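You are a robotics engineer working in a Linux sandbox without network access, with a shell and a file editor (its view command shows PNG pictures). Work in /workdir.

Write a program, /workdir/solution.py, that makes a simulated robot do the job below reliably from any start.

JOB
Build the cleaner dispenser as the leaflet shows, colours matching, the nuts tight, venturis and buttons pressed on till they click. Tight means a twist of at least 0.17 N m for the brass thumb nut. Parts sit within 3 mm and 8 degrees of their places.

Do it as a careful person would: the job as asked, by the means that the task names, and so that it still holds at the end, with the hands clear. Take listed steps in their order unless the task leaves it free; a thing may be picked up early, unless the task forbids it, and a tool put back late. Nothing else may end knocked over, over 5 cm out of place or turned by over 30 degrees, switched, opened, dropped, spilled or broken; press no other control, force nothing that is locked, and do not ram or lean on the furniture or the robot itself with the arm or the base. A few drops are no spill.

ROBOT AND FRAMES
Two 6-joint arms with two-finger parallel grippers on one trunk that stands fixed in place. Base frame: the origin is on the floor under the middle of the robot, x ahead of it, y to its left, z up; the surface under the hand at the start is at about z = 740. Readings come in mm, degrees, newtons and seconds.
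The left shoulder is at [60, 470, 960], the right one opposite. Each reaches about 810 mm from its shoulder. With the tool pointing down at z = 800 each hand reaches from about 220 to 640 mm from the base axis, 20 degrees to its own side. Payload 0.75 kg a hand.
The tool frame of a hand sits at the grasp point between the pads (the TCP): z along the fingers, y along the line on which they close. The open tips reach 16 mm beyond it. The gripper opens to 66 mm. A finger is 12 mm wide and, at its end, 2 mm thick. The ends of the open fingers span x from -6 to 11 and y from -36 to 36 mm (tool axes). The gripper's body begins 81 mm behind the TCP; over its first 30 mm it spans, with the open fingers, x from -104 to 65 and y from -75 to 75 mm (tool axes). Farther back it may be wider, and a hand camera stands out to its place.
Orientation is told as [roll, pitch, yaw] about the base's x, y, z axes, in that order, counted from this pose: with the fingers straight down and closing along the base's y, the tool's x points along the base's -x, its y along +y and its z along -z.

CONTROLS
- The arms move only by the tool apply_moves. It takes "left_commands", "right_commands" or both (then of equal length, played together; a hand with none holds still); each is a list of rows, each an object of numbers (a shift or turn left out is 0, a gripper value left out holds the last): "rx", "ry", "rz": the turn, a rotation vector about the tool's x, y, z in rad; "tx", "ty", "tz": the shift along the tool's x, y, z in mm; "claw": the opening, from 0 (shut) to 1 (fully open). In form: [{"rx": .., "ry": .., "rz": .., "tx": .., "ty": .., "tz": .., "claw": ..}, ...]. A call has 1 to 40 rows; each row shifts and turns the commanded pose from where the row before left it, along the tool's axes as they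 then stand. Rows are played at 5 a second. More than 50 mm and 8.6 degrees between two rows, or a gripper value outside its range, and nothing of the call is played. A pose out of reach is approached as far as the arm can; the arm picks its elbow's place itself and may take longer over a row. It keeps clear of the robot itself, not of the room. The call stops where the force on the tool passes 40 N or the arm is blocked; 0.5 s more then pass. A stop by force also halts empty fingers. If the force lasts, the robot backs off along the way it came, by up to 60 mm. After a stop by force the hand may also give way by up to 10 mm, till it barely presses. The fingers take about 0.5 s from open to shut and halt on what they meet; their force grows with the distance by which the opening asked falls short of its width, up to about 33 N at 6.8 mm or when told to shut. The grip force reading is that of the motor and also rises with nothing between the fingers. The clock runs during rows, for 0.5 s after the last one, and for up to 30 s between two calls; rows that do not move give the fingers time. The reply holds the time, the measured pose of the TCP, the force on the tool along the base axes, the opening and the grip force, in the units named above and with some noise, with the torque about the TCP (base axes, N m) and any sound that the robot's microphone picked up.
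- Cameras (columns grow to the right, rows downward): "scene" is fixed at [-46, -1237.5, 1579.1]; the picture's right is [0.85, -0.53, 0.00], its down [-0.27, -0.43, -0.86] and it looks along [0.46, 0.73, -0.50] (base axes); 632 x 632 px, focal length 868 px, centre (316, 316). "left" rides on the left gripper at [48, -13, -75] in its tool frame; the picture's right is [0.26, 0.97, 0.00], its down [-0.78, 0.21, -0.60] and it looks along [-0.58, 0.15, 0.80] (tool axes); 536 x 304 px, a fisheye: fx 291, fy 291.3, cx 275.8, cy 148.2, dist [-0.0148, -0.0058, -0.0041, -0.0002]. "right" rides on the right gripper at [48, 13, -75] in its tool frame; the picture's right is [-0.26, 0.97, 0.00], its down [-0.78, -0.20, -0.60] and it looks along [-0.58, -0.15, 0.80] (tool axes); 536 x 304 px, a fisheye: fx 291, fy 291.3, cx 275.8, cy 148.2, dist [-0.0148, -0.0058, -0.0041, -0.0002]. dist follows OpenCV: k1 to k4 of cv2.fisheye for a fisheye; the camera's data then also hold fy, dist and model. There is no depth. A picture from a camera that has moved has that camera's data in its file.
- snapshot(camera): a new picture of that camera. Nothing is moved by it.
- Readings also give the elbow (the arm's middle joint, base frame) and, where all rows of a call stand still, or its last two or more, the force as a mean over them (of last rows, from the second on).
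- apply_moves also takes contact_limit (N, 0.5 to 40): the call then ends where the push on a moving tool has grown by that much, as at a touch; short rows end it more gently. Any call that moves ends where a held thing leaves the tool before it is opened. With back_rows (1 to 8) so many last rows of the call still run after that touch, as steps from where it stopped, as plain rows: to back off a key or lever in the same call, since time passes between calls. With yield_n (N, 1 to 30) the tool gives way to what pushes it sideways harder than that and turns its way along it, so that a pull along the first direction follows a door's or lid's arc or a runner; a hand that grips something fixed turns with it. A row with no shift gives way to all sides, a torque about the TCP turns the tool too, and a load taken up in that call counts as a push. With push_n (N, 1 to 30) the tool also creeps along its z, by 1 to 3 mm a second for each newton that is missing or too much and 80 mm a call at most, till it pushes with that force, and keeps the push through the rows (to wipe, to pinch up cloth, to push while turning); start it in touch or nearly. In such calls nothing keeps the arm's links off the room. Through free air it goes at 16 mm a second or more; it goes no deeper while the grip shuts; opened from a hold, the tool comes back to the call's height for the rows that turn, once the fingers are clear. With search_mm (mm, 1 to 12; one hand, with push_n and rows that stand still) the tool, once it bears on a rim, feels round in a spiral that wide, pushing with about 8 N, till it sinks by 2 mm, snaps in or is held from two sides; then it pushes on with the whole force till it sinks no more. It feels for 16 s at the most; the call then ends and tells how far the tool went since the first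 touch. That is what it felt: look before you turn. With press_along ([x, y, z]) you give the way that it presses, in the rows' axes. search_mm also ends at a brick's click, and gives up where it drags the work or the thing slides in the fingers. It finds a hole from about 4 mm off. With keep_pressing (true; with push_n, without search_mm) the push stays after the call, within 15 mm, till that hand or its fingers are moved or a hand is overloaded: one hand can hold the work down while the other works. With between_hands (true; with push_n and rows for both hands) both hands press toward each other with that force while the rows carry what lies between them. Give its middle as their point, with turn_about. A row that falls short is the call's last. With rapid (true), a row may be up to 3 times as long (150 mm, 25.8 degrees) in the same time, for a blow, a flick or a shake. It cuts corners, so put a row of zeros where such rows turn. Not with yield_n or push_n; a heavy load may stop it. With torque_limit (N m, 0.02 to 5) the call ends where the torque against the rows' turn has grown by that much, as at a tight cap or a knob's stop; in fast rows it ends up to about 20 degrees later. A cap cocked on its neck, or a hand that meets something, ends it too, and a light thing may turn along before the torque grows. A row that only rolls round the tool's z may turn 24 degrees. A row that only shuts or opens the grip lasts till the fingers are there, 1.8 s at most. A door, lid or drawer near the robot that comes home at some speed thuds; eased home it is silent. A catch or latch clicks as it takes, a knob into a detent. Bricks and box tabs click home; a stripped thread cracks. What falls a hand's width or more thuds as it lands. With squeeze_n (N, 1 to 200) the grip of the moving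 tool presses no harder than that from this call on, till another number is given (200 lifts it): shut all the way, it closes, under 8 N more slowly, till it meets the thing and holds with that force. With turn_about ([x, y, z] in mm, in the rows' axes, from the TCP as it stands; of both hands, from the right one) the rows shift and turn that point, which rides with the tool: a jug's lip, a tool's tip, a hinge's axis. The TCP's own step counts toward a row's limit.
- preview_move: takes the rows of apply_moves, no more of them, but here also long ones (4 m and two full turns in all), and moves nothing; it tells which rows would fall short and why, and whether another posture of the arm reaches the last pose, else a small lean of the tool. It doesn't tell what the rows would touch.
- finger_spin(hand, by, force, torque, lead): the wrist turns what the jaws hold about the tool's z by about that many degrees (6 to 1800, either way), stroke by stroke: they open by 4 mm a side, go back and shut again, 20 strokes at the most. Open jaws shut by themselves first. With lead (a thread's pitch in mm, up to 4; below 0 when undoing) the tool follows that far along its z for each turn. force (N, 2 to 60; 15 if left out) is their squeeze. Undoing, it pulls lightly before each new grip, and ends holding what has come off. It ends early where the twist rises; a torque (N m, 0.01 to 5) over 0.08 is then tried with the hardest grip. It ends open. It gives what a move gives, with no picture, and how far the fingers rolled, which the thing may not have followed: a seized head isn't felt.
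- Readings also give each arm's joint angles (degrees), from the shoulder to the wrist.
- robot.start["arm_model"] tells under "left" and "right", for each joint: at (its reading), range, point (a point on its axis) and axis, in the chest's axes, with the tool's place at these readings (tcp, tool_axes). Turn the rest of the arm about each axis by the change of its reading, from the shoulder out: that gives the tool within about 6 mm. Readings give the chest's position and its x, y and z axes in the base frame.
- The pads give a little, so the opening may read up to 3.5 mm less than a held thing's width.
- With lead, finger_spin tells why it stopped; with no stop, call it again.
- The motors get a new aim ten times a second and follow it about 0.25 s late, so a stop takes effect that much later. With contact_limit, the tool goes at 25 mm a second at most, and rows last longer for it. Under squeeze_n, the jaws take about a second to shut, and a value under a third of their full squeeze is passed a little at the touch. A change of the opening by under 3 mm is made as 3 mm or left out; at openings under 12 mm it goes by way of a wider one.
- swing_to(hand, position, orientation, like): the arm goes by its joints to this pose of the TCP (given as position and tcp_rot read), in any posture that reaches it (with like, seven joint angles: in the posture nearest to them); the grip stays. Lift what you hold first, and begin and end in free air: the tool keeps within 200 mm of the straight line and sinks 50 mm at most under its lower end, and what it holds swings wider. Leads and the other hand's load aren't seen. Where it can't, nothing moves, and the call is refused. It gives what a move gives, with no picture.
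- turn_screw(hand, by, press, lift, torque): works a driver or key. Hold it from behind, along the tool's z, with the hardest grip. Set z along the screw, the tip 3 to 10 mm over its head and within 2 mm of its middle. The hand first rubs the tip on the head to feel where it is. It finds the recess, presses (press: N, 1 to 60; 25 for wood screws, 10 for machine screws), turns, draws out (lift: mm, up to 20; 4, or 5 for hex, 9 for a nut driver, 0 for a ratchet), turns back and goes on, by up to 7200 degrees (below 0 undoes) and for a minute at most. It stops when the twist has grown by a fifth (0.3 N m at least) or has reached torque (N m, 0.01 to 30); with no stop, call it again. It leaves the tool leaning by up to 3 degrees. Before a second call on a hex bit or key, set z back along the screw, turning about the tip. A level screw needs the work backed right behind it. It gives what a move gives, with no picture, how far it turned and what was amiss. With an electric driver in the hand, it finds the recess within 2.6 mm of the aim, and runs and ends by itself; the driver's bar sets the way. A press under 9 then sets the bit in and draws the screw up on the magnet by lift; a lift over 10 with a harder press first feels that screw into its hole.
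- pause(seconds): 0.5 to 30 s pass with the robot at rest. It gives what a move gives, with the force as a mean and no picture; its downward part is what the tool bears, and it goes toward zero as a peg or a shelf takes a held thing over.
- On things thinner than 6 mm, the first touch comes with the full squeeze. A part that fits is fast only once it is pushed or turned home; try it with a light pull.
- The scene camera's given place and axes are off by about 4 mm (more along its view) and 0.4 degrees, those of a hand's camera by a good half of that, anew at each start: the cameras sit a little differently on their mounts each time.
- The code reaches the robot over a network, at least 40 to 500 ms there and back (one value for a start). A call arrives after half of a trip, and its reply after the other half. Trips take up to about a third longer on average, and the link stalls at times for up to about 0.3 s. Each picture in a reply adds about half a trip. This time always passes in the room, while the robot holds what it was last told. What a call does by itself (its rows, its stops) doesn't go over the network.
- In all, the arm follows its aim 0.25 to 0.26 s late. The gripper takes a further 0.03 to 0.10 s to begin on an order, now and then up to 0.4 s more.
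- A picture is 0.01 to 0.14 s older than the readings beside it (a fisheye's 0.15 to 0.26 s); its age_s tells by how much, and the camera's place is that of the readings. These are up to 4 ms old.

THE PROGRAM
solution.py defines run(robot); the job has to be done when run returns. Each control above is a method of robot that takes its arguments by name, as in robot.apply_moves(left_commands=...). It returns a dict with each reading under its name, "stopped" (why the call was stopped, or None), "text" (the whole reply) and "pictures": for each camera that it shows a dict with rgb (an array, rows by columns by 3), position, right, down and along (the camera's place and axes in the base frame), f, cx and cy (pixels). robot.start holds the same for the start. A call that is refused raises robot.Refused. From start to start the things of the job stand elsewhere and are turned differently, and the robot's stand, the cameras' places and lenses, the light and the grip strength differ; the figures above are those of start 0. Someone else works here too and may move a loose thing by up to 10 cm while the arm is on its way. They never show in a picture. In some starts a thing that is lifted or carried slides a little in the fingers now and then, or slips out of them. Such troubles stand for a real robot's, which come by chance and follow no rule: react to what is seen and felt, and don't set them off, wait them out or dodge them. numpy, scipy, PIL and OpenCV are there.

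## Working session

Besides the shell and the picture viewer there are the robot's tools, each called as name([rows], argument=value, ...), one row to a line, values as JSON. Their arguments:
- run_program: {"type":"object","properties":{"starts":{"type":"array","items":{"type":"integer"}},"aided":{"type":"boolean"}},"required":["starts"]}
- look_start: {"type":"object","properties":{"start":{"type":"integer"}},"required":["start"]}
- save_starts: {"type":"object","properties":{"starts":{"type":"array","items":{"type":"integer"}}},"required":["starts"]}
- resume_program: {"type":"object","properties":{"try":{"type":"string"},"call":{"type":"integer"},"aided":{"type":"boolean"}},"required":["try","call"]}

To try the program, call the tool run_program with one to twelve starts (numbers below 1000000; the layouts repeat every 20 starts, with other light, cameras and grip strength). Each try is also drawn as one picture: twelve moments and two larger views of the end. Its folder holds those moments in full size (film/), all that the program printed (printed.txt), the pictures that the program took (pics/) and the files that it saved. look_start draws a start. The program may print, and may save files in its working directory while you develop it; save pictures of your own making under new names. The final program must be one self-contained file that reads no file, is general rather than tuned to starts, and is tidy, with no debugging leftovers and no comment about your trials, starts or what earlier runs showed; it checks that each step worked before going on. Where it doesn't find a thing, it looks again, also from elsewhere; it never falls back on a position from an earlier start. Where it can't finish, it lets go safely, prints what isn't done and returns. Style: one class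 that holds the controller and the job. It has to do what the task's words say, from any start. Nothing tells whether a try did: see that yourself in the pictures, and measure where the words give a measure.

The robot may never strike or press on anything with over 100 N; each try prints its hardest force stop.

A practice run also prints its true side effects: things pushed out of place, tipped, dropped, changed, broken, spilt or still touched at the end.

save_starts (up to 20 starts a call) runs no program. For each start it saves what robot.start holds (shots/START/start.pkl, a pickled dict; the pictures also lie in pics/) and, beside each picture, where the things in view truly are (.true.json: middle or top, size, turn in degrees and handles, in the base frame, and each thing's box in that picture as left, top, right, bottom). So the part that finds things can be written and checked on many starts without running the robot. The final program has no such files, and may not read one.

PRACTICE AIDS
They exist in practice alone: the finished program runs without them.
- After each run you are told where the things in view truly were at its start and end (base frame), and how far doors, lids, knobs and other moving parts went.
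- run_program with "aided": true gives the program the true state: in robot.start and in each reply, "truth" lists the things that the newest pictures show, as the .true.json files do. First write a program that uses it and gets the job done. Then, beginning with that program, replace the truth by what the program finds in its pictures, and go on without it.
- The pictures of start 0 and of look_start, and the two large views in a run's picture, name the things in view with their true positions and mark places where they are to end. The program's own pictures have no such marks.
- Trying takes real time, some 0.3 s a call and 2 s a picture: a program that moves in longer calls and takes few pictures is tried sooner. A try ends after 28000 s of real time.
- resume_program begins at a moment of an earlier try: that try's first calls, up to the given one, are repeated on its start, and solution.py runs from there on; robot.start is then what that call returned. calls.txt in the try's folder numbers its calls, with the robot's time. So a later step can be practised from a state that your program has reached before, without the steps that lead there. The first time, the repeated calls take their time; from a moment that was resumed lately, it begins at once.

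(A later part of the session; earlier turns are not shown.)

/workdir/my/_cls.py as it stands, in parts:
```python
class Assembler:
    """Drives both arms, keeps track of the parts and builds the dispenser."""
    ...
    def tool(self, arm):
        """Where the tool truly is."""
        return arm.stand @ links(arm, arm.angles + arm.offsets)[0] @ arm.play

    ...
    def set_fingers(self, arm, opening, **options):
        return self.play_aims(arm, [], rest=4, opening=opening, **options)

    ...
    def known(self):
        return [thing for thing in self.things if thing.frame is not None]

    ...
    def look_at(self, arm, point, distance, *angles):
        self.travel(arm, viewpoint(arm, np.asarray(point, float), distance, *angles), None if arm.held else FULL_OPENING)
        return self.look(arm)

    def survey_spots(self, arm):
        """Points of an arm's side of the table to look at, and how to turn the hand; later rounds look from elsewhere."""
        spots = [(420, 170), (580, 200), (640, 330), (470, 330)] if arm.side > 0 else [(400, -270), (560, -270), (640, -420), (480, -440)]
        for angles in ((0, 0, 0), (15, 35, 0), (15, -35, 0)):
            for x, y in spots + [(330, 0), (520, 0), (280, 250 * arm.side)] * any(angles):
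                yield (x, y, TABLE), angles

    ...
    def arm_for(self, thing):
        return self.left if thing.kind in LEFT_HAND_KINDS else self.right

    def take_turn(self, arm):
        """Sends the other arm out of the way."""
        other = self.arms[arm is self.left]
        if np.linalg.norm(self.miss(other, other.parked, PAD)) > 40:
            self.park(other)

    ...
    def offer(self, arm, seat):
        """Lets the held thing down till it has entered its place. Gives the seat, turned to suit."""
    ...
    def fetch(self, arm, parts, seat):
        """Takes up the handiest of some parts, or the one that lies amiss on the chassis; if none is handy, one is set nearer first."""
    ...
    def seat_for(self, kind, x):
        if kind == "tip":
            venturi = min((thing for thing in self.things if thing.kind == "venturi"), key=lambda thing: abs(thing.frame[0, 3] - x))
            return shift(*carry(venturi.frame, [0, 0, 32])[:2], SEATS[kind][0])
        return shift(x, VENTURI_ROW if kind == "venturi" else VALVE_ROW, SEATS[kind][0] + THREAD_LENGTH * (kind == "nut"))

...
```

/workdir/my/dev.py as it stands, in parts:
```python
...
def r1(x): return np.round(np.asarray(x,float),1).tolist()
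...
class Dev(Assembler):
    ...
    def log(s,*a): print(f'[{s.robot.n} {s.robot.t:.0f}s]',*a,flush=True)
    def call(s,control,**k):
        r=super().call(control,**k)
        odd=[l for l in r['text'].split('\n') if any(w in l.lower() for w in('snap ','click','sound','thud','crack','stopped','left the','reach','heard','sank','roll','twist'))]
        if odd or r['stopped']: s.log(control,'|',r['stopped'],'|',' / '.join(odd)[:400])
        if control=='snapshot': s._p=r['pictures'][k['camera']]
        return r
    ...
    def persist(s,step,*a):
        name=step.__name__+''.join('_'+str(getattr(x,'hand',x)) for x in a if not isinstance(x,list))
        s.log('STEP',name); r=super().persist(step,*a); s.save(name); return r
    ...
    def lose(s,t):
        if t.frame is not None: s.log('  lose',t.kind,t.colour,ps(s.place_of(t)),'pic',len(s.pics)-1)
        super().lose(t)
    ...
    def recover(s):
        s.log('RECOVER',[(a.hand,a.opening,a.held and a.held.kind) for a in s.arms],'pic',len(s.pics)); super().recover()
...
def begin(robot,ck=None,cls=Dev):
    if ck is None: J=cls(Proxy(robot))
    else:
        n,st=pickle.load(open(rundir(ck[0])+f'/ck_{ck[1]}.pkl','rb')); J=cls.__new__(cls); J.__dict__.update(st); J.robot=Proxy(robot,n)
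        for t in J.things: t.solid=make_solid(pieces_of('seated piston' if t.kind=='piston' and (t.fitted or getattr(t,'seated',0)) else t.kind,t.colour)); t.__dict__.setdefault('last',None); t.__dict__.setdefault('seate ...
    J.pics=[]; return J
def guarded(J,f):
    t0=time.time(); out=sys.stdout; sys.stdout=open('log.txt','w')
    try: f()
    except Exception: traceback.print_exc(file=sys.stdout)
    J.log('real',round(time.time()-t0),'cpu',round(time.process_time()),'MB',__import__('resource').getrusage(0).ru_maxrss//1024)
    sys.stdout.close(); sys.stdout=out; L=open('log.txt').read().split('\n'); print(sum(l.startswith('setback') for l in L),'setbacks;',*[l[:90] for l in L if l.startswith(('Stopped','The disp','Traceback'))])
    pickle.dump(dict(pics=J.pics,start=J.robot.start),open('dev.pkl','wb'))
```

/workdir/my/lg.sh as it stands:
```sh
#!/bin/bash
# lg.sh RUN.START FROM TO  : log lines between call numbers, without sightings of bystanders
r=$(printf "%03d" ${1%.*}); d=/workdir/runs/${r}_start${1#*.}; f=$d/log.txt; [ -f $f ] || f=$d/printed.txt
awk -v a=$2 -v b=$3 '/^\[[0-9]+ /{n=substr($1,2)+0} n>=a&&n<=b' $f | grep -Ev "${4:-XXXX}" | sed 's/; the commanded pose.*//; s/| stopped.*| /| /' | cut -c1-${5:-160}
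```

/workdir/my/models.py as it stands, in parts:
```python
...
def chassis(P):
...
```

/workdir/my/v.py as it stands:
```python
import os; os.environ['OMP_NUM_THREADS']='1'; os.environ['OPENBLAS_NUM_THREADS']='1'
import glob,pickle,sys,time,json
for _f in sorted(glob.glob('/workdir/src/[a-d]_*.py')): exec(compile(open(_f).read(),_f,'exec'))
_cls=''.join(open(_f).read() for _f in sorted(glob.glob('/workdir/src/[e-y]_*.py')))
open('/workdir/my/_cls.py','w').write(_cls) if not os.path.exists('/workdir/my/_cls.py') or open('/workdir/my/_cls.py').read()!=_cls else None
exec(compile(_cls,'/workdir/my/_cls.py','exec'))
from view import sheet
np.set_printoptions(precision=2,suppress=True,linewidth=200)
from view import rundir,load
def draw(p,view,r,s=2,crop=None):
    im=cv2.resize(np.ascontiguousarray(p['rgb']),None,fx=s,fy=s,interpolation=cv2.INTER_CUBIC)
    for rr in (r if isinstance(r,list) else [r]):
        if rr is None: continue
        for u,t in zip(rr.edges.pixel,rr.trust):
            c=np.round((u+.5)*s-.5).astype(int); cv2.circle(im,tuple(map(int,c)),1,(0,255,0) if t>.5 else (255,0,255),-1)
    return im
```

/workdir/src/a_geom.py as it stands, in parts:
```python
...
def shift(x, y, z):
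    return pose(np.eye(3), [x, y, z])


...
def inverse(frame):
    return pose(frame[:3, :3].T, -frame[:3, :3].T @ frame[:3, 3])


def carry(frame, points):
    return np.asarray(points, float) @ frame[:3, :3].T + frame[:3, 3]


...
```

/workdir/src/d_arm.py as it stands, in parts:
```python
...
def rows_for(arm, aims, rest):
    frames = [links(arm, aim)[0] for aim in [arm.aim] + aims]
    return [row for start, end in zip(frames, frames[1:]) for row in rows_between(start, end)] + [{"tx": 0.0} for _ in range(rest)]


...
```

```bash
cd /workdir; my/lg.sh 44.100 0 9999 'settle' 130 | grep -n -B3 -A22 "left the tool" | head -50 | cut -c1-140; cd my; python3 view.py 44.100 "[100,101,102,103]" 2 1.2 "" nofit 2>&1 | tail -3; sed -n 1,30p view.py
```

```text
53-[78 135s]   lies [393.3, 254.4, 740.0, -90.4, 0.0]
54-[83 146s]   see 25 chassis steel (0.71, 316, 1.6) d(tool) [-0.4, 0.2, 0.5]
55-[83 146s] drag right 24 0.0 [562.8, -97.9, 740.0, -78.8, 0.0]
56:[88 155s] apply_moves | stopped in row 13 (right hand): the held thing left the tool
57-[91 159s]   dragged [417.4, -50.5, 740.0, -83.7, 0.0]
58-[93 162s]   see 26 chassis steel (0.83, 287, 0.1) d(tool) [1.2, -0.9, 0.1]
59-[93 162s]   found [493.4, -90.3, 740.0, -77.6, 0.0]
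60-[97 168s]   see 27 chassis steel (0.78, 231, 0.7) d(tool) [-0.5, 0.1, 0.3]
61-[97 168s] drag right 12 0.0 [493.6, -89.9, 740.0, -77.6, 0.0]
62-[110 194s]   dragged [314.3, 1.3, 740.0, -81.1, 0.0]
63-[112 197s]   see 28 chassis steel (0.8, 375, 0.2) d(tool) [2.8, 2.8, 0.2]
64-[112 197s]   found [321.0, 2.1, 740.0, -79.7, 0.0]
65-[117 208s]   see 29 chassis steel (0.77, 263, 1.0) d(tool) [0.3, 0.2, 0.5]
66-[117 208s] drag left 0 0.0 [320.9, 2.3, 740.0, -79.8, 0.0]
67:[126 226s] apply_moves | stopped in row 10 (left hand): the held thing left the tool
68-[129 230s]   dragged [223.6, -50.4, 740.0, -91.0, 0.0]
69-[131 233s]   see 30 chassis steel (0.61, 332, 0.1) d(tool) [-5.4, 1.5, 0.5]
70-[131 233s]   found [221.9, -22.0, 740.0, -94.9, 0.0]
71-[135 238s]   see 31 chassis steel (0.66, 218, 0.7) d(tool) [-0.1, 0.2, 0.3]
72-[135 238s] drag left 0 0.0 [222.1, -22.0, 740.0, -95.0, 0.0]
73:[140 247s] apply_moves | stopped in row 11 (left hand): the held thing left the tool
74-[143 253s]   dragged [288.7, -13.4, 740.0, -90.4, 0.0]
75-[145 256s]   see 32 chassis steel (0.74, 372, 0.0) d(tool) [-3.4, 3.9, 0.0]
76-[145 256s]   found [257.5, -11.4, 740.0, -87.4, 0.0]
77-[150 268s]   see 33 chassis steel (0.77, 245, 1.1) d(tool) [-0.2, -0.3, 0.2]
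78-[150 268s] drag right 0 0.0 [257.8, -11.4, 740.0, -87.3, 0.0]
79:[159 284s] apply_moves | stopped in row 8 (right hand): the held thing left the tool
80-[162 288s]   dragged [343.8, -38.9, 740.0, -90.5, 0.0]
81-[164 291s]   see 34 chassis steel (0.74, 365, 0.0) d(tool) [-0.5, -4.4, 0.0]
82-[164 291s]   found [322.0, -47.4, 740.0, -94.2, 0.0]
83-[168 297s]   see 35 chassis steel (0.78, 250, 1.0) d(tool) [0.2, 0.0, 0.1]
84-[168 297s] drag right 0 0.0 [322.0, -47.5, 740.0, -94.1, 0.0]
85:[175 309s] apply_moves | stopped in row 6 (right hand): the held thing left the tool
86-[178 312s]   dragged [332.8, -32.4, 740.0, -91.7, 0.0]
87-[180 316s]   see 36 chassis steel (0.74, 352, 0.1) d(tool) [-1.1, -2.1, -0.0]
88-[180 316s]   found [290.0, -30.6, 740.0, -90.8, 0.0]
89-setback: the chassis does not come to its place
90-[180 316s] RECOVER [('left', 66.0, None), ('right', 66.0, None)] pic 37
91-[186 328s]   see 37 chassis steel (0.77, 251, 1.0) d(tool) [0.4, -0.1, 0.5]
92-[186 328s] drag left 0 0.0 [289.9, -30.4, 740.0, -90.9, 0.0]
93-[195 341s]   dragged [287.0, -12.3, 740.0, -90.6, 0.0]
94-[197 344s]   see 38 chassis steel (0.78, 418, 0.0) d(tool) [2.5, 2.0, -0.2]
95-[197 344s]   found [287.0, -15.0, 740.0, -89.7, 0.0]
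96-[197 344s] CK draw_chassis_near pic 39
97-[197 344s] STEP calibrate_left
98-[199 348s]   see 39 chassis steel (0.79, 452, 0.4) d(tool) [-0.1, -0.1, 0.2]
99-[201 353s]   see 40 chassis steel (0.77, 474, 1.3) d(tool) [0.4, 0.8, -0.0]
100-[201 353s] CK calibrate_left pic 41
101-[201 353s] STEP calibrate_right
102-[204 362s]   see 41 chassis steel (0.8, 407, 0.5) d(tool) [0.1, 0.3, 0.3]
import sys,pickle,numpy as np,cv2
from PIL import Image
def sheet(ims,cols,scale=1,name='my/a.png',labels=None):
    ims=[cv2.resize(np.ascontiguousarray(i),None,fx=scale,fy=scale,interpolation=cv2.INTER_CUBIC) for i in ims]
    H=max(i.shape[0] for i in ims);W=max(i.shape[1] for i in ims)
    rows=(len(ims)+cols-1)//cols; o=np.zeros((rows*H,cols*W,3),np.uint8)
    for k,i in enumerate(ims):
        if labels: cv2.putText(i,str(labels[k]),(4,14),0,.5,(255,255,0),1,cv2.LINE_AA)
        o[k//cols*H:k//cols*H+i.shape[0],k%cols*W:k%cols*W+i.shape[1]]=i
    Image.fromarray(o).save(name if name.startswith('/') else '/workdir/'+name)
import glob
def rundir(run):
    r,_,s=str(run).partition('.'); return glob.glob(f'/workdir/runs/{int(r):03d}_start{s or "*"}')[0]
def load(run):
    D=pickle.load(open(rundir(run)+'/dev.pkl','rb'))
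    for p in D['pics']:
        if 'png' in p: p['rgb']=cv2.imdecode(p['png'],1)
    return D
if __name__=='__main__':
    # RUN "[idx]" cols scale [crop] [nofit]
    import glob
    D=load(sys.argv[1])['pics']
    ix=[i%len(D) for i in eval(sys.argv[2]) if i<len(D)]; s=float(sys.argv[4]); ims=[]
    for i in ix:
        im=cv2.resize(np.ascontiguousarray(D[i]['rgb']),None,fx=s,fy=s,interpolation=cv2.INTER_CUBIC)
        if 'nofit' not in sys.argv:
            for px,tr in D[i].get('fits',[]):
                for u,t in zip(px,tr): cv2.circle(im,tuple(map(int,np.round((u+.5)*s-.5))),0 if s<1.5 else 1,(0,255,0) if t>.5 else (255,0,255),-1)
        if 'crop' in sys.argv: im=im[:int(200*s),int(160*s):int(390*s)]
        ims.append(im)
```

```bash
cd /workdir; my/lg.sh 44.100 560 9999 'settle' 130 | grep -A32 "left the tool" | head -40 | cut -c1-120; cd my; python3 view.py 44.100 "[101,102,103,104,105,106]" 3 1.0 nofit
```

```text
(no output)
```

View /workdir/my/a.png

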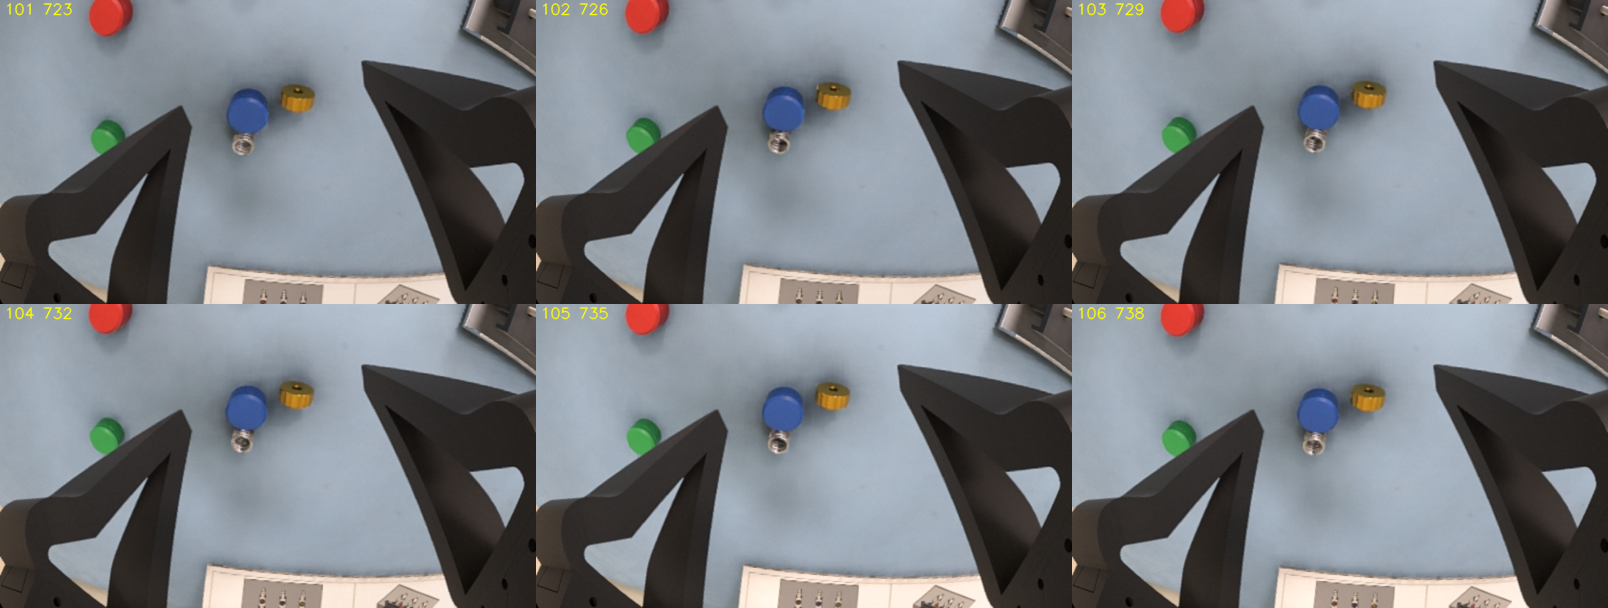

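```bash
cd /workdir && cat > my/drops.py <<'E'
"""dev: parts are let fall in mid-carry"""
from dev import *
class Dropper(Dev):
    _drop=None; rng=np.random.default_rng(0)
    def look(s,arm):
        v=super().look(arm); v.rec['truth']=s.robot.truth; v.rec['upset']=s.upset; return v
    def play_aims(s,arm,aims,rest=1,opening=None,**k):
        if s._drop is None or not arm.held or len(aims)<8: return super().play_aims(arm,aims,rest=rest,opening=opening,**k)
        n=int(3+s._drop*(len(aims)-4)); s._drop=None
        rows=rows_for(arm,aims[:n+2],0); rows[max(0,len(rows)-3)]['claw']=1.0
        s.call('apply_moves',**{arm.hand+'_commands':rows[:40]}); arm.aim=aims[:n+2][-1]
        s.log('DROP',arm.held.kind,arm.held.colour,f'{n}/{len(aims)}',r1(s.tool(arm)[:3,3]))
        Assembler.play_aims(s,arm,[],rest=4,opening=0)
        return 'the held thing left the tool'
E
cat > solution.py <<'E'
import sys; sys.path.insert(0,'/workdir/my')
from drops import *
def run(robot):
    J=begin(robot,cls=Dropper); J.verbose=1; rng=np.random.default_rng(int(robot.start['left_position'][0]*10))
    def f():
        J.persist(J.get_ready); J.persist(J.draw_chassis_near)
        done=[]
        for kind,colour,x in STEPS:
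            if kind=='cover': continue
            parts=[t for t in J.known() if (t.kind,t.colour)==(kind,colour) and t.holder is None]
            if not parts: continue
            seat=shift(x,VENTURI_ROW,29) if kind=='tip' else J.seat_for(kind,x); arm=J.arm_for(parts[0])
            try:
                J.spot_parts=lambda *a:None
                J.fetch(arm,parts[:1],seat); J._drop=rng.uniform(0,.9); J.offer(arm,seat)
            except RuntimeError as e: J.log('..',e); J.recover()
            if arm.held: J.set_fingers(arm,66); J.lose(arm.held); arm.held=None
        J.upset=False; found={}
        def note():
            for t in J.robot.truth or []:
                if any(k in t['name'] for k in TUMBLED): found[t['name'],tuple(np.round(np.array(t['centre'])/4))]=t
        for arm in J.arms:
            J.take_turn(arm)
            for p,a in list(J.survey_spots(arm))[:11]:
                J.look_at(arm,p,280,*a); J.pics[-1]['why']='survey'; note()
        seen=[]
        for t in sorted(found.values(),key=lambda t:-t['centre'][1]):
            c=np.array(t['centre'],float)
            if any(np.linalg.norm(c-o)<6 for o in seen): continue
            seen.append(c); J.log('LIES',t['name'],t['centre'],t.get('tilt'),t.get('yaw'),'chassis',r1(carry(inverse(J.chassis.frame),c)))
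            if c[2]<730 or c[0]<185: continue
            arm=J.arms[bool(c[1]<0)]; J.take_turn(arm)
            for d,a in ((230,(0,0,0)),(190,(20,0,0)),(190,(20,40*arm.side,0))):
                try: J.look_at(arm,c,d,*a); J.pics[-1]['why']=t
                except RuntimeError as e: J.log('..',e)
        for a in J.arms: J.take_turn(a)
    guarded(J,f)
E
```

```text
(no output)
```

run_program(starts=[102,104,105,117], aided=true)

```text
start 102: the program ran to its end; ended at 800 s after 440 calls; force stops 0; side effects: none; picture: runs/053_start102/film.png
truly, at the start (base frame, mm): dispenser chassis middle [536.0, -5.0, 771.0], turned -82.0 degrees; red piston middle [642.0, 192.0, 770.0], turned 104.0 degrees; yellow metering tip middle [713.0, 230.0, 758.0], turned 102.0 degrees; return spring middle [527.0, -314.0, 751.0], turned 80.0 degrees; blue piston middle [537.0, 278.0, 770.0], turned 98.0 degrees; purple metering tip middle [697.0, 308.0, 758.0], turned 102.0 degrees; return spring middle [539.0, -192.0, 751.0], turned 102.0 degrees; green piston middle [536.0, 180.0, 770.0], turned 72.0 degrees; orange metering tip middle [705.0, 269.0, 758.0], turned 102.0 degrees; return spring middle [381.0, -267.0, 751.0], turned 109.0 degrees; valve cover middle [666.0, -344.0, 747.0], turned -93.0 degrees; venturi middle [422.0, 204.0, 756.0], turned -74.0 degrees; red push button middle [526.0, -405.0, 749.0], turned 90.0 degrees; venturi middle [374.0, 147.0, 756.0], turned -101.0 degrees; blue push button middle [599.0, -231.0, 749.0], turned 84.0 degrees; venturi middle [401.0, 294.0, 756.0], turned -111.0 degrees
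truly, at the end (base frame, mm): dispenser chassis middle [290.0, -7.0, 771.0], turned -91.0 degrees; red piston middle [670.0, 74.0, 752.0], turned 40.0 degrees; yellow metering tip middle [566.0, 100.0, 748.0], turned 157.0 degrees; return spring middle [570.0, -206.0, 748.0], turned 142.0 degrees; blue piston middle [474.0, 80.0, 750.0], turned 23.0 degrees; purple metering tip middle [582.0, 195.0, 748.0], turned -140.0 degrees; green piston middle [536.0, 181.0, 770.0], turned 73.0 degrees; orange metering tip middle [306.0, -15.0, 760.0], turned 117.0 degrees; return spring middle [329.0, -187.0, 748.0], turned 153.0 degrees; valve cover middle [666.0, -344.0, 747.0], turned -93.0 degrees; venturi middle [421.0, 204.0, 756.0], turned -61.0 degrees; red push button middle [527.0, -405.0, 749.0], turned 90.0 degrees; venturi middle [317.0, 171.0, 756.0], turned -120.0 degrees; blue push button middle [431.0, -30.0, 749.0], turned 65.0 degrees; venturi middle [385.0, 241.0, 750.0], turned -25.0 degrees; green push button middle [484.0, -199.0, 749.0], turned 83.0 degrees
0 setbacks;

start 104: the program ran to its end; ended at 824 s after 477 calls; force stops 0; side effects: none; picture: runs/053_start104/film.png
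truly, at the start (base frame, mm): dispenser chassis middle [520.0, -13.0, 771.0], turned -81.0 degrees; red piston middle [558.0, 241.0, 770.0], turned 121.0 degrees; yellow metering tip middle [705.0, 256.0, 758.0], turned 99.0 degrees; return spring middle [463.0, -244.0, 751.0], turned 70.0 degrees; blue piston middle [611.0, 349.0, 770.0], turned 93.0 degrees; purple metering tip middle [693.0, 335.0, 758.0], turned 99.0 degrees; return spring middle [376.0, -225.0, 751.0], turned 54.0 degrees; green piston middle [618.0, 216.0, 770.0], turned 65.0 degrees; orange metering tip middle [699.0, 296.0, 758.0], turned 99.0 degrees; return spring middle [384.0, -339.0, 751.0], turned 129.0 degrees; valve cover middle [693.0, -371.0, 747.0], turned -82.0 degrees; venturi middle [359.0, 134.0, 756.0], turned -51.0 degrees; red push button middle [510.0, -384.0, 749.0], turned 101.0 degrees; venturi middle [462.0, 236.0, 756.0], turned -111.0 degrees; blue push button middle [597.0, -285.0, 749.0], turned 76.0 degrees; venturi middle [503.0, 306.0, 756.0], turned -84.0 degrees
truly, at the end (base frame, mm): dispenser chassis middle [282.0, -4.0, 771.0], turned -91.0 degrees; red piston middle [565.0, 193.0, 750.0], turned -147.0 degrees; yellow metering tip middle [438.0, 71.0, 748.0], turned -16.0 degrees; return spring middle [436.0, -281.0, 748.0], turned -45.0 degrees; blue piston middle [485.0, 110.0, 750.0], turned 15.0 degrees; purple metering tip middle [599.0, 274.0, 748.0], turned -51.0 degrees; return spring middle [395.0, -182.0, 748.0], turned 74.0 degrees; green piston middle [623.0, 222.0, 770.0], turned 69.0 degrees; orange metering tip middle [419.0, 17.0, 748.0], turned -16.0 degrees; return spring middle [360.0, -231.0, 748.0], turned -153.0 degrees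; valve cover middle [693.0, -371.0, 747.0], turned -82.0 degrees; venturi middle [279.0, 78.0, 764.0], turned -82.0 degrees; red push button middle [359.0, -25.0, 778.0], turned 101.0 degrees; venturi middle [457.0, 204.0, 756.0], turned -70.0 degrees; blue push button middle [574.0, -247.0, 749.0], turned 71.0 degrees; venturi middle [409.0, 332.0, 750.0], turned 103.0 degrees
0 setbacks;

start 105: the program ran to its end; ended at 779 s after 465 calls; force stops 0; side effects: none; picture: runs/053_start105/film.png
truly, at the start (base frame, mm): dispenser chassis middle [563.0, -31.0, 771.0], turned -76.0 degrees; red piston middle [594.0, 249.0, 770.0], turned 61.0 degrees; yellow metering tip middle [682.0, 248.0, 758.0], turned 83.0 degrees; return spring middle [390.0, -191.0, 751.0], turned 104.0 degrees; blue piston middle [606.0, 305.0, 770.0], turned 103.0 degrees; purple metering tip middle [692.0, 328.0, 758.0], turned 83.0 degrees; return spring middle [457.0, -234.0, 751.0], turned 56.0 degrees; green piston middle [567.0, 179.0, 770.0], turned 102.0 degrees; orange metering tip middle [687.0, 288.0, 758.0], turned 83.0 degrees; return spring middle [466.0, -329.0, 751.0], turned 52.0 degrees; valve cover middle [691.0, -377.0, 747.0], turned -104.0 degrees; venturi middle [498.0, 185.0, 756.0], turned -54.0 degrees; red push button middle [535.0, -381.0, 749.0], turned 78.0 degrees; venturi middle [374.0, 192.0, 756.0], turned -67.0 degrees; blue push button middle [402.0, -144.0, 749.0], turned 117.0 degrees; venturi middle [432.0, 346.0, 756.0], turned -65.0 degrees
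truly, at the end (base frame, mm): dispenser chassis middle [285.0, -4.0, 771.0], turned -91.0 degrees; red piston middle [495.0, 111.0, 752.0], turned 35.0 degrees; yellow metering tip middle [680.0, 233.0, 761.0], turned -176.0 degrees; return spring middle [352.0, -182.0, 751.0], turned 108.0 degrees; blue piston middle [462.0, 53.0, 750.0], turned 38.0 degrees; purple metering tip middle [691.0, 329.0, 758.0], turned 87.0 degrees; return spring middle [392.0, -113.0, 748.0], turned -59.0 degrees; green piston middle [412.0, -83.0, 752.0], turned 9.0 degrees; orange metering tip middle [687.0, 290.0, 758.0], turned 82.0 degrees; return spring middle [434.0, -51.0, 748.0], turned 12.0 degrees; valve cover middle [691.0, -377.0, 747.0], turned -104.0 degrees; venturi middle [344.0, 14.0, 781.0], turned -109.0 degrees; red push button middle [508.0, -203.0, 749.0], turned -149.0 degrees; venturi middle [334.0, 76.0, 791.0], turned -106.0 degrees; venturi middle [403.0, 254.0, 750.0], turned 17.0 degrees; green push button middle [461.0, -242.0, 749.0], turned 84.0 degrees
0 setbacks;

start 117: the program ran to its end; ended at 785 s after 445 calls; force stops 0; side effects: none; picture: runs/053_start117/film.png
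truly, at the start (base frame, mm): dispenser chassis middle [508.0, -54.0, 771.0], turned -105.0 degrees; red piston middle [520.0, 268.0, 770.0], turned 91.0 degrees; yellow metering tip middle [657.0, 213.0, 758.0], turned 94.0 degrees; return spring middle [517.0, -314.0, 751.0], turned 98.0 degrees; blue piston middle [462.0, 286.0, 770.0], turned 111.0 degrees; purple metering tip middle [651.0, 293.0, 758.0], turned 94.0 degrees; return spring middle [430.0, -305.0, 751.0], turned 98.0 degrees; green piston middle [676.0, 115.0, 770.0], turned 98.0 degrees; orange metering tip middle [654.0, 253.0, 758.0], turned 94.0 degrees; return spring middle [361.0, -296.0, 751.0], turned 77.0 degrees; valve cover middle [711.0, -366.0, 747.0], turned -87.0 degrees; venturi middle [504.0, 179.0, 756.0], turned -89.0 degrees; red push button middle [550.0, -366.0, 749.0], turned 67.0 degrees; venturi middle [396.0, 168.0, 756.0], turned -97.0 degrees; blue push button middle [507.0, -247.0, 749.0], turned 83.0 degrees; venturi middle [516.0, 360.0, 756.0], turned -74.0 degrees
truly, at the end (base frame, mm): dispenser chassis middle [286.0, -5.0, 771.0], turned -90.0 degrees; red piston middle [554.0, 266.0, 752.0], turned 105.0 degrees; yellow metering tip middle [713.0, 215.0, 748.0], turned -9.0 degrees; return spring middle [390.0, -166.0, 748.0], turned 18.0 degrees; blue piston middle [462.0, 292.0, 770.0], turned 110.0 degrees; purple metering tip middle [523.0, 170.0, 748.0], turned 139.0 degrees; return spring middle [400.0, -261.0, 748.0], turned -32.0 degrees; green piston middle [495.0, -50.0, 752.0], turned 12.0 degrees; orange metering tip middle [467.0, 43.0, 748.0], turned -12.0 degrees; return spring middle [359.0, -63.0, 759.0], turned -18.0 degrees; valve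 cover middle [711.0, -366.0, 747.0], turned -87.0 degrees; venturi middle [418.0, 48.0, 750.0], turned 70.0 degrees; red push button middle [452.0, -158.0, 749.0], turned 69.0 degrees; venturi middle [394.0, 145.0, 756.0], turned -80.0 degrees; blue push button middle [390.0, -76.0, 756.0], turned -167.0 degrees; venturi middle [431.0, 255.0, 750.0], turned 66.0 degrees
0 setbacks;
```

```bash
cd /workdir && for d in runs/053_*; do echo == $d; grep -E "LIES|Trace|Error|\.\. " $d/log.txt | grep -v "left the tool" | cut -d' ' -f3- | cut -c1-130; done; grep -h DROP runs/053_start102/log.txt | cut -c1-100
```

```text
== runs/053_start102
.. the venturi is not where it was
LIES venturi [385.0, 241.0, 750.0] 90 -25.0 chassis [-252.5, 97.9, 10.0]
LIES venturi [421.0, 204.0, 756.0] 0 -61.0 chassis [-215.3, 133.7, 16.0]
LIES purple metering tip [582.0, 195.0, 748.0] 90 -140.0 chassis [-205.5, 294.6, 8.0]
LIES green piston [536.0, 181.0, 770.0] 0 73.0 chassis [-191.7, 248.6, 30.0]
LIES venturi [317.0, 171.0, 756.0] 0 -120.0 chassis [-182.8, 29.5, 16.0]
LIES yellow metering tip [566.0, 100.0, 748.0] 90 157.0 chassis [-110.6, 278.2, 8.0]
LIES blue piston [474.0, 80.0, 750.0] 100 23.0 chassis [-91.0, 186.1, 10.0]
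LIES red piston [670.0, 74.0, 752.0] 90 40.0 chassis [-84.1, 382.0, 12.0]
LIES orange metering tip [306.0, -15.0, 760.0] 127 117.0 chassis [3.2, 17.6, 20.0]
LIES return spring [329.0, -187.0, 748.0] 90 153.0 chassis [175.3, 39.8, 8.0]
LIES return spring [539.0, -191.0, 751.0] 0 102.0 chassis [180.3, 249.8, 11.0]
LIES return spring [570.0, -206.0, 748.0] 90 142.0 chassis [195.4, 280.7, 8.0]
LIES blue push button [599.0, -231.0, 749.0] 0 84.0 chassis [220.6, 309.6, 9.0]
LIES red push button [526.0, -405.0, 749.0] 0 90.0 chassis [394.2, 235.7, 9.0]
== runs/053_start104
LIES venturi [409.0, 332.0, 750.0] 90 103.0 chassis [-345.5, 119.5, 10.0]
LIES purple metering tip [599.0, 274.0, 748.0] 90 -51.0 chassis [-290.3, 310.4, 8.0]
LIES green piston [623.0, 222.0, 770.0] 0 69.0 chassis [-238.6, 335.1, 30.0]
LIES venturi [457.0, 204.0, 756.0] 0 -70.0 chassis [-218.2, 169.4, 16.0]
LIES red piston [565.0, 193.0, 750.0] 100 -147.0 chassis [-208.8, 277.6, 10.0]
LIES blue piston [485.0, 110.0, 750.0] 100 15.0 chassis [-124.6, 198.8, 10.0]
LIES venturi [279.0, 78.0, 764.0] 0 -82.0 chassis [-89.6, -6.7, 24.0]
LIES yellow metering tip [438.0, 71.0, 748.0] 90 -16.0 chassis [-84.9, 152.4, 8.0]
LIES orange metering tip [419.0, 17.0, 748.0] 90 -16.0 chassis [-30.6, 134.2, 8.0]
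LIES red push button [359.0, -25.0, 778.0] 47 101.0 chassis [12.2, 74.8, 38.0]
LIES return spring [395.0, -182.0, 748.0] 90 74.0 chassis [168.7, 113.1, 8.0]
LIES return spring [360.0, -231.0, 748.0] 90 -153.0 chassis [218.2, 78.8, 8.0]
LIES blue push button [574.0, -247.0, 749.0] 0 71.0 chassis [231.0, 293.1, 9.0]
LIES return spring [436.0, -281.0, 748.0] 90 -45.0 chassis [267.1, 155.6, 8.0]
== runs/053_start105
LIES purple metering tip [691.0, 329.0, 758.0] 0 87.0 chassis [-348.9, 395.3, 18.0]
LIES orange metering tip [687.0, 290.0, 758.0] 0 82.0 chassis [-309.9, 391.9, 18.0]
LIES venturi [403.0, 254.0, 750.0] 90 17.0 chassis [-269.4, 108.6, 10.0]
LIES yellow metering tip [680.0, 233.0, 761.0] 91 -176.0 chassis [-252.8, 385.9, 21.0]
LIES red piston [495.0, 111.0, 752.0] 90 35.0 chassis [-127.8, 202.8, 12.0]
LIES venturi [334.0, 76.0, 791.0] 59 -106.0 chassis [-90.3, 42.4, 51.0]
LIES blue piston [462.0, 53.0, 750.0] 100 38.0 chassis [-69.3, 170.7, 10.0]
LIES venturi [344.0, 14.0, 781.0] 12 -109.0 chassis [-28.5, 53.4, 41.0]
LIES return spring [434.0, -51.0, 748.0] 90 12.0 chassis [35.1, 144.4, 8.0]
LIES green piston [412.0, -83.0, 752.0] 90 9.0 chassis [67.5, 122.9, 12.0]
LIES return spring [392.0, -113.0, 748.0] 90 -59.0 chassis [97.8, 103.4, 8.0]
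LIES return spring [352.0, -182.0, 751.0] 0 108.0 chassis [167.4, 64.5, 11.0]
LIES red push button [508.0, -203.0, 749.0] 180 -149.0 chassis [185.9, 220.8, 9.0]
LIES blue push button [406.0, -281.0, 749.0] 0 103.0 chassis [265.5, 120.0, 9.0]
== runs/053_start117
LIES blue piston [462.0, 292.0, 770.0] 0 110.0 chassis [-308.7, 168.9, 30.0]
LIES red piston [554.0, 266.0, 752.0] 90 105.0 chassis [-284.0, 261.2, 12.0]
LIES venturi [431.0, 255.0, 750.0] 90 66.0 chassis [-271.3, 138.4, 10.0]
LIES yellow metering tip [713.0, 215.0, 748.0] 90 -9.0 chassis [-235.1, 420.9, 8.0]
LIES purple metering tip [523.0, 170.0, 748.0] 90 139.0 chassis [-187.5, 231.5, 8.0]
LIES venturi [394.0, 145.0, 756.0] 0 -80.0 chassis [-160.8, 102.9, 16.0]
LIES venturi [418.0, 48.0, 750.0] 90 70.0 chassis [-64.1, 128.2, 10.0]
LIES orange metering tip [467.0, 43.0, 748.0] 90 -12.0 chassis [-59.8, 177.2, 8.0]
LIES green piston [495.0, -50.0, 752.0] 90 12.0 chassis [32.8, 206.5, 12.0]
LIES return spring [359.0, -63.0, 759.0] 180 -18.0 chassis [47.6, 70.7, 19.0]
LIES brass thumb nut [476.0, -66.0, 753.0] 90 162.0 chassis [49.1, 187.7, 13.0]
LIES blue push button [390.0, -76.0, 756.0] 90 -167.0 chassis [60.2, 101.9, 16.0]
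LIES red push button [452.0, -158.0, 749.0] 0 69.0 chassis [141.4, 164.9, 9.0]
LIES return spring [390.0, -166.0, 748.0] 90 18.0 chassis [150.2, 103.1, 8.0]
LIES green push button [357.0, -230.0, 749.0] 0 69.0 chassis [214.7, 70.9, 9.0]
LIES return spring [400.0, -261.0, 748.0] 90 -32.0 chassis [245.1, 114.3, 8.0]
[123 234s] DROP venturi white 10/20 [312.5, 128.0, 850.4]
[140 259s] DROP venturi white 3/21 [426.1, 213.1, 847.1]
[152 279s] DROP tip yellow 11/25 [507.0, 132.7, 857.4]
[163 299s] DROP tip purple 13/27 [465.8, 132.4, 857.0]
[174 320s] DROP tip orange 21/28 [292.8, -59.3, 855.2]
[185 339s] DROP piston red 8/21 [509.1, 138.2, 876.8]
[196 357s] DROP piston blue 11/19 [392.7, 79.5, 847.4]
[208 376s] DROP piston green 3/17 [500.2, 139.1, 828.3]
[221 401s] DROP nut brass 11/21 [432.8, -43.0, 823.5]
[233 421s] DROP nut brass 3/18 [566.1, -331.1, 794.7]
[245 441s] DROP spring wire 9/18 [351.9, -57.8, 847.7]
[257 461s] DROP spring wire 6/18 [460.4, -191.6, 818.0]
[269 480s] DROP spring wire 8/14 [379.5, -101.2, 846.4]
[281 500s] DROP button red 4/22 [498.7, -319.4, 800.9]
[293 521s] DROP button blue 14/17 [340.6, -15.0, 862.0]
[304 538s] DROP button green 4/12 [417.8, -140.8, 820.3]
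```

```bash
cd /workdir; ls; wc -l src/*; ls runs | tail -20
```

```text
my
pics
runs
shots
solution.py
src
start0
   102 src/a_geom.py
   145 src/b_parts.py
   362 src/c_vision.py
   165 src/d_arm.py
   134 src/d_grasp.py
   140 src/e_core.py
   294 src/f_sense.py
    77 src/g_plan.py
   177 src/h_handle.py
   137 src/i_job.py
   162 src/j_fit.py
    50 src/k_nut.py
    25 src/l_build.py
  1970 total
048_start102
048_start104
048_start105
048_start107
048_start112
048_start114
048_start115
048_start116
048_start117
048_start118
048_start123
048_start131
049_start116
050_start116
051_start116
052_start116
053_start102
053_start104
053_start105
053_start117
```

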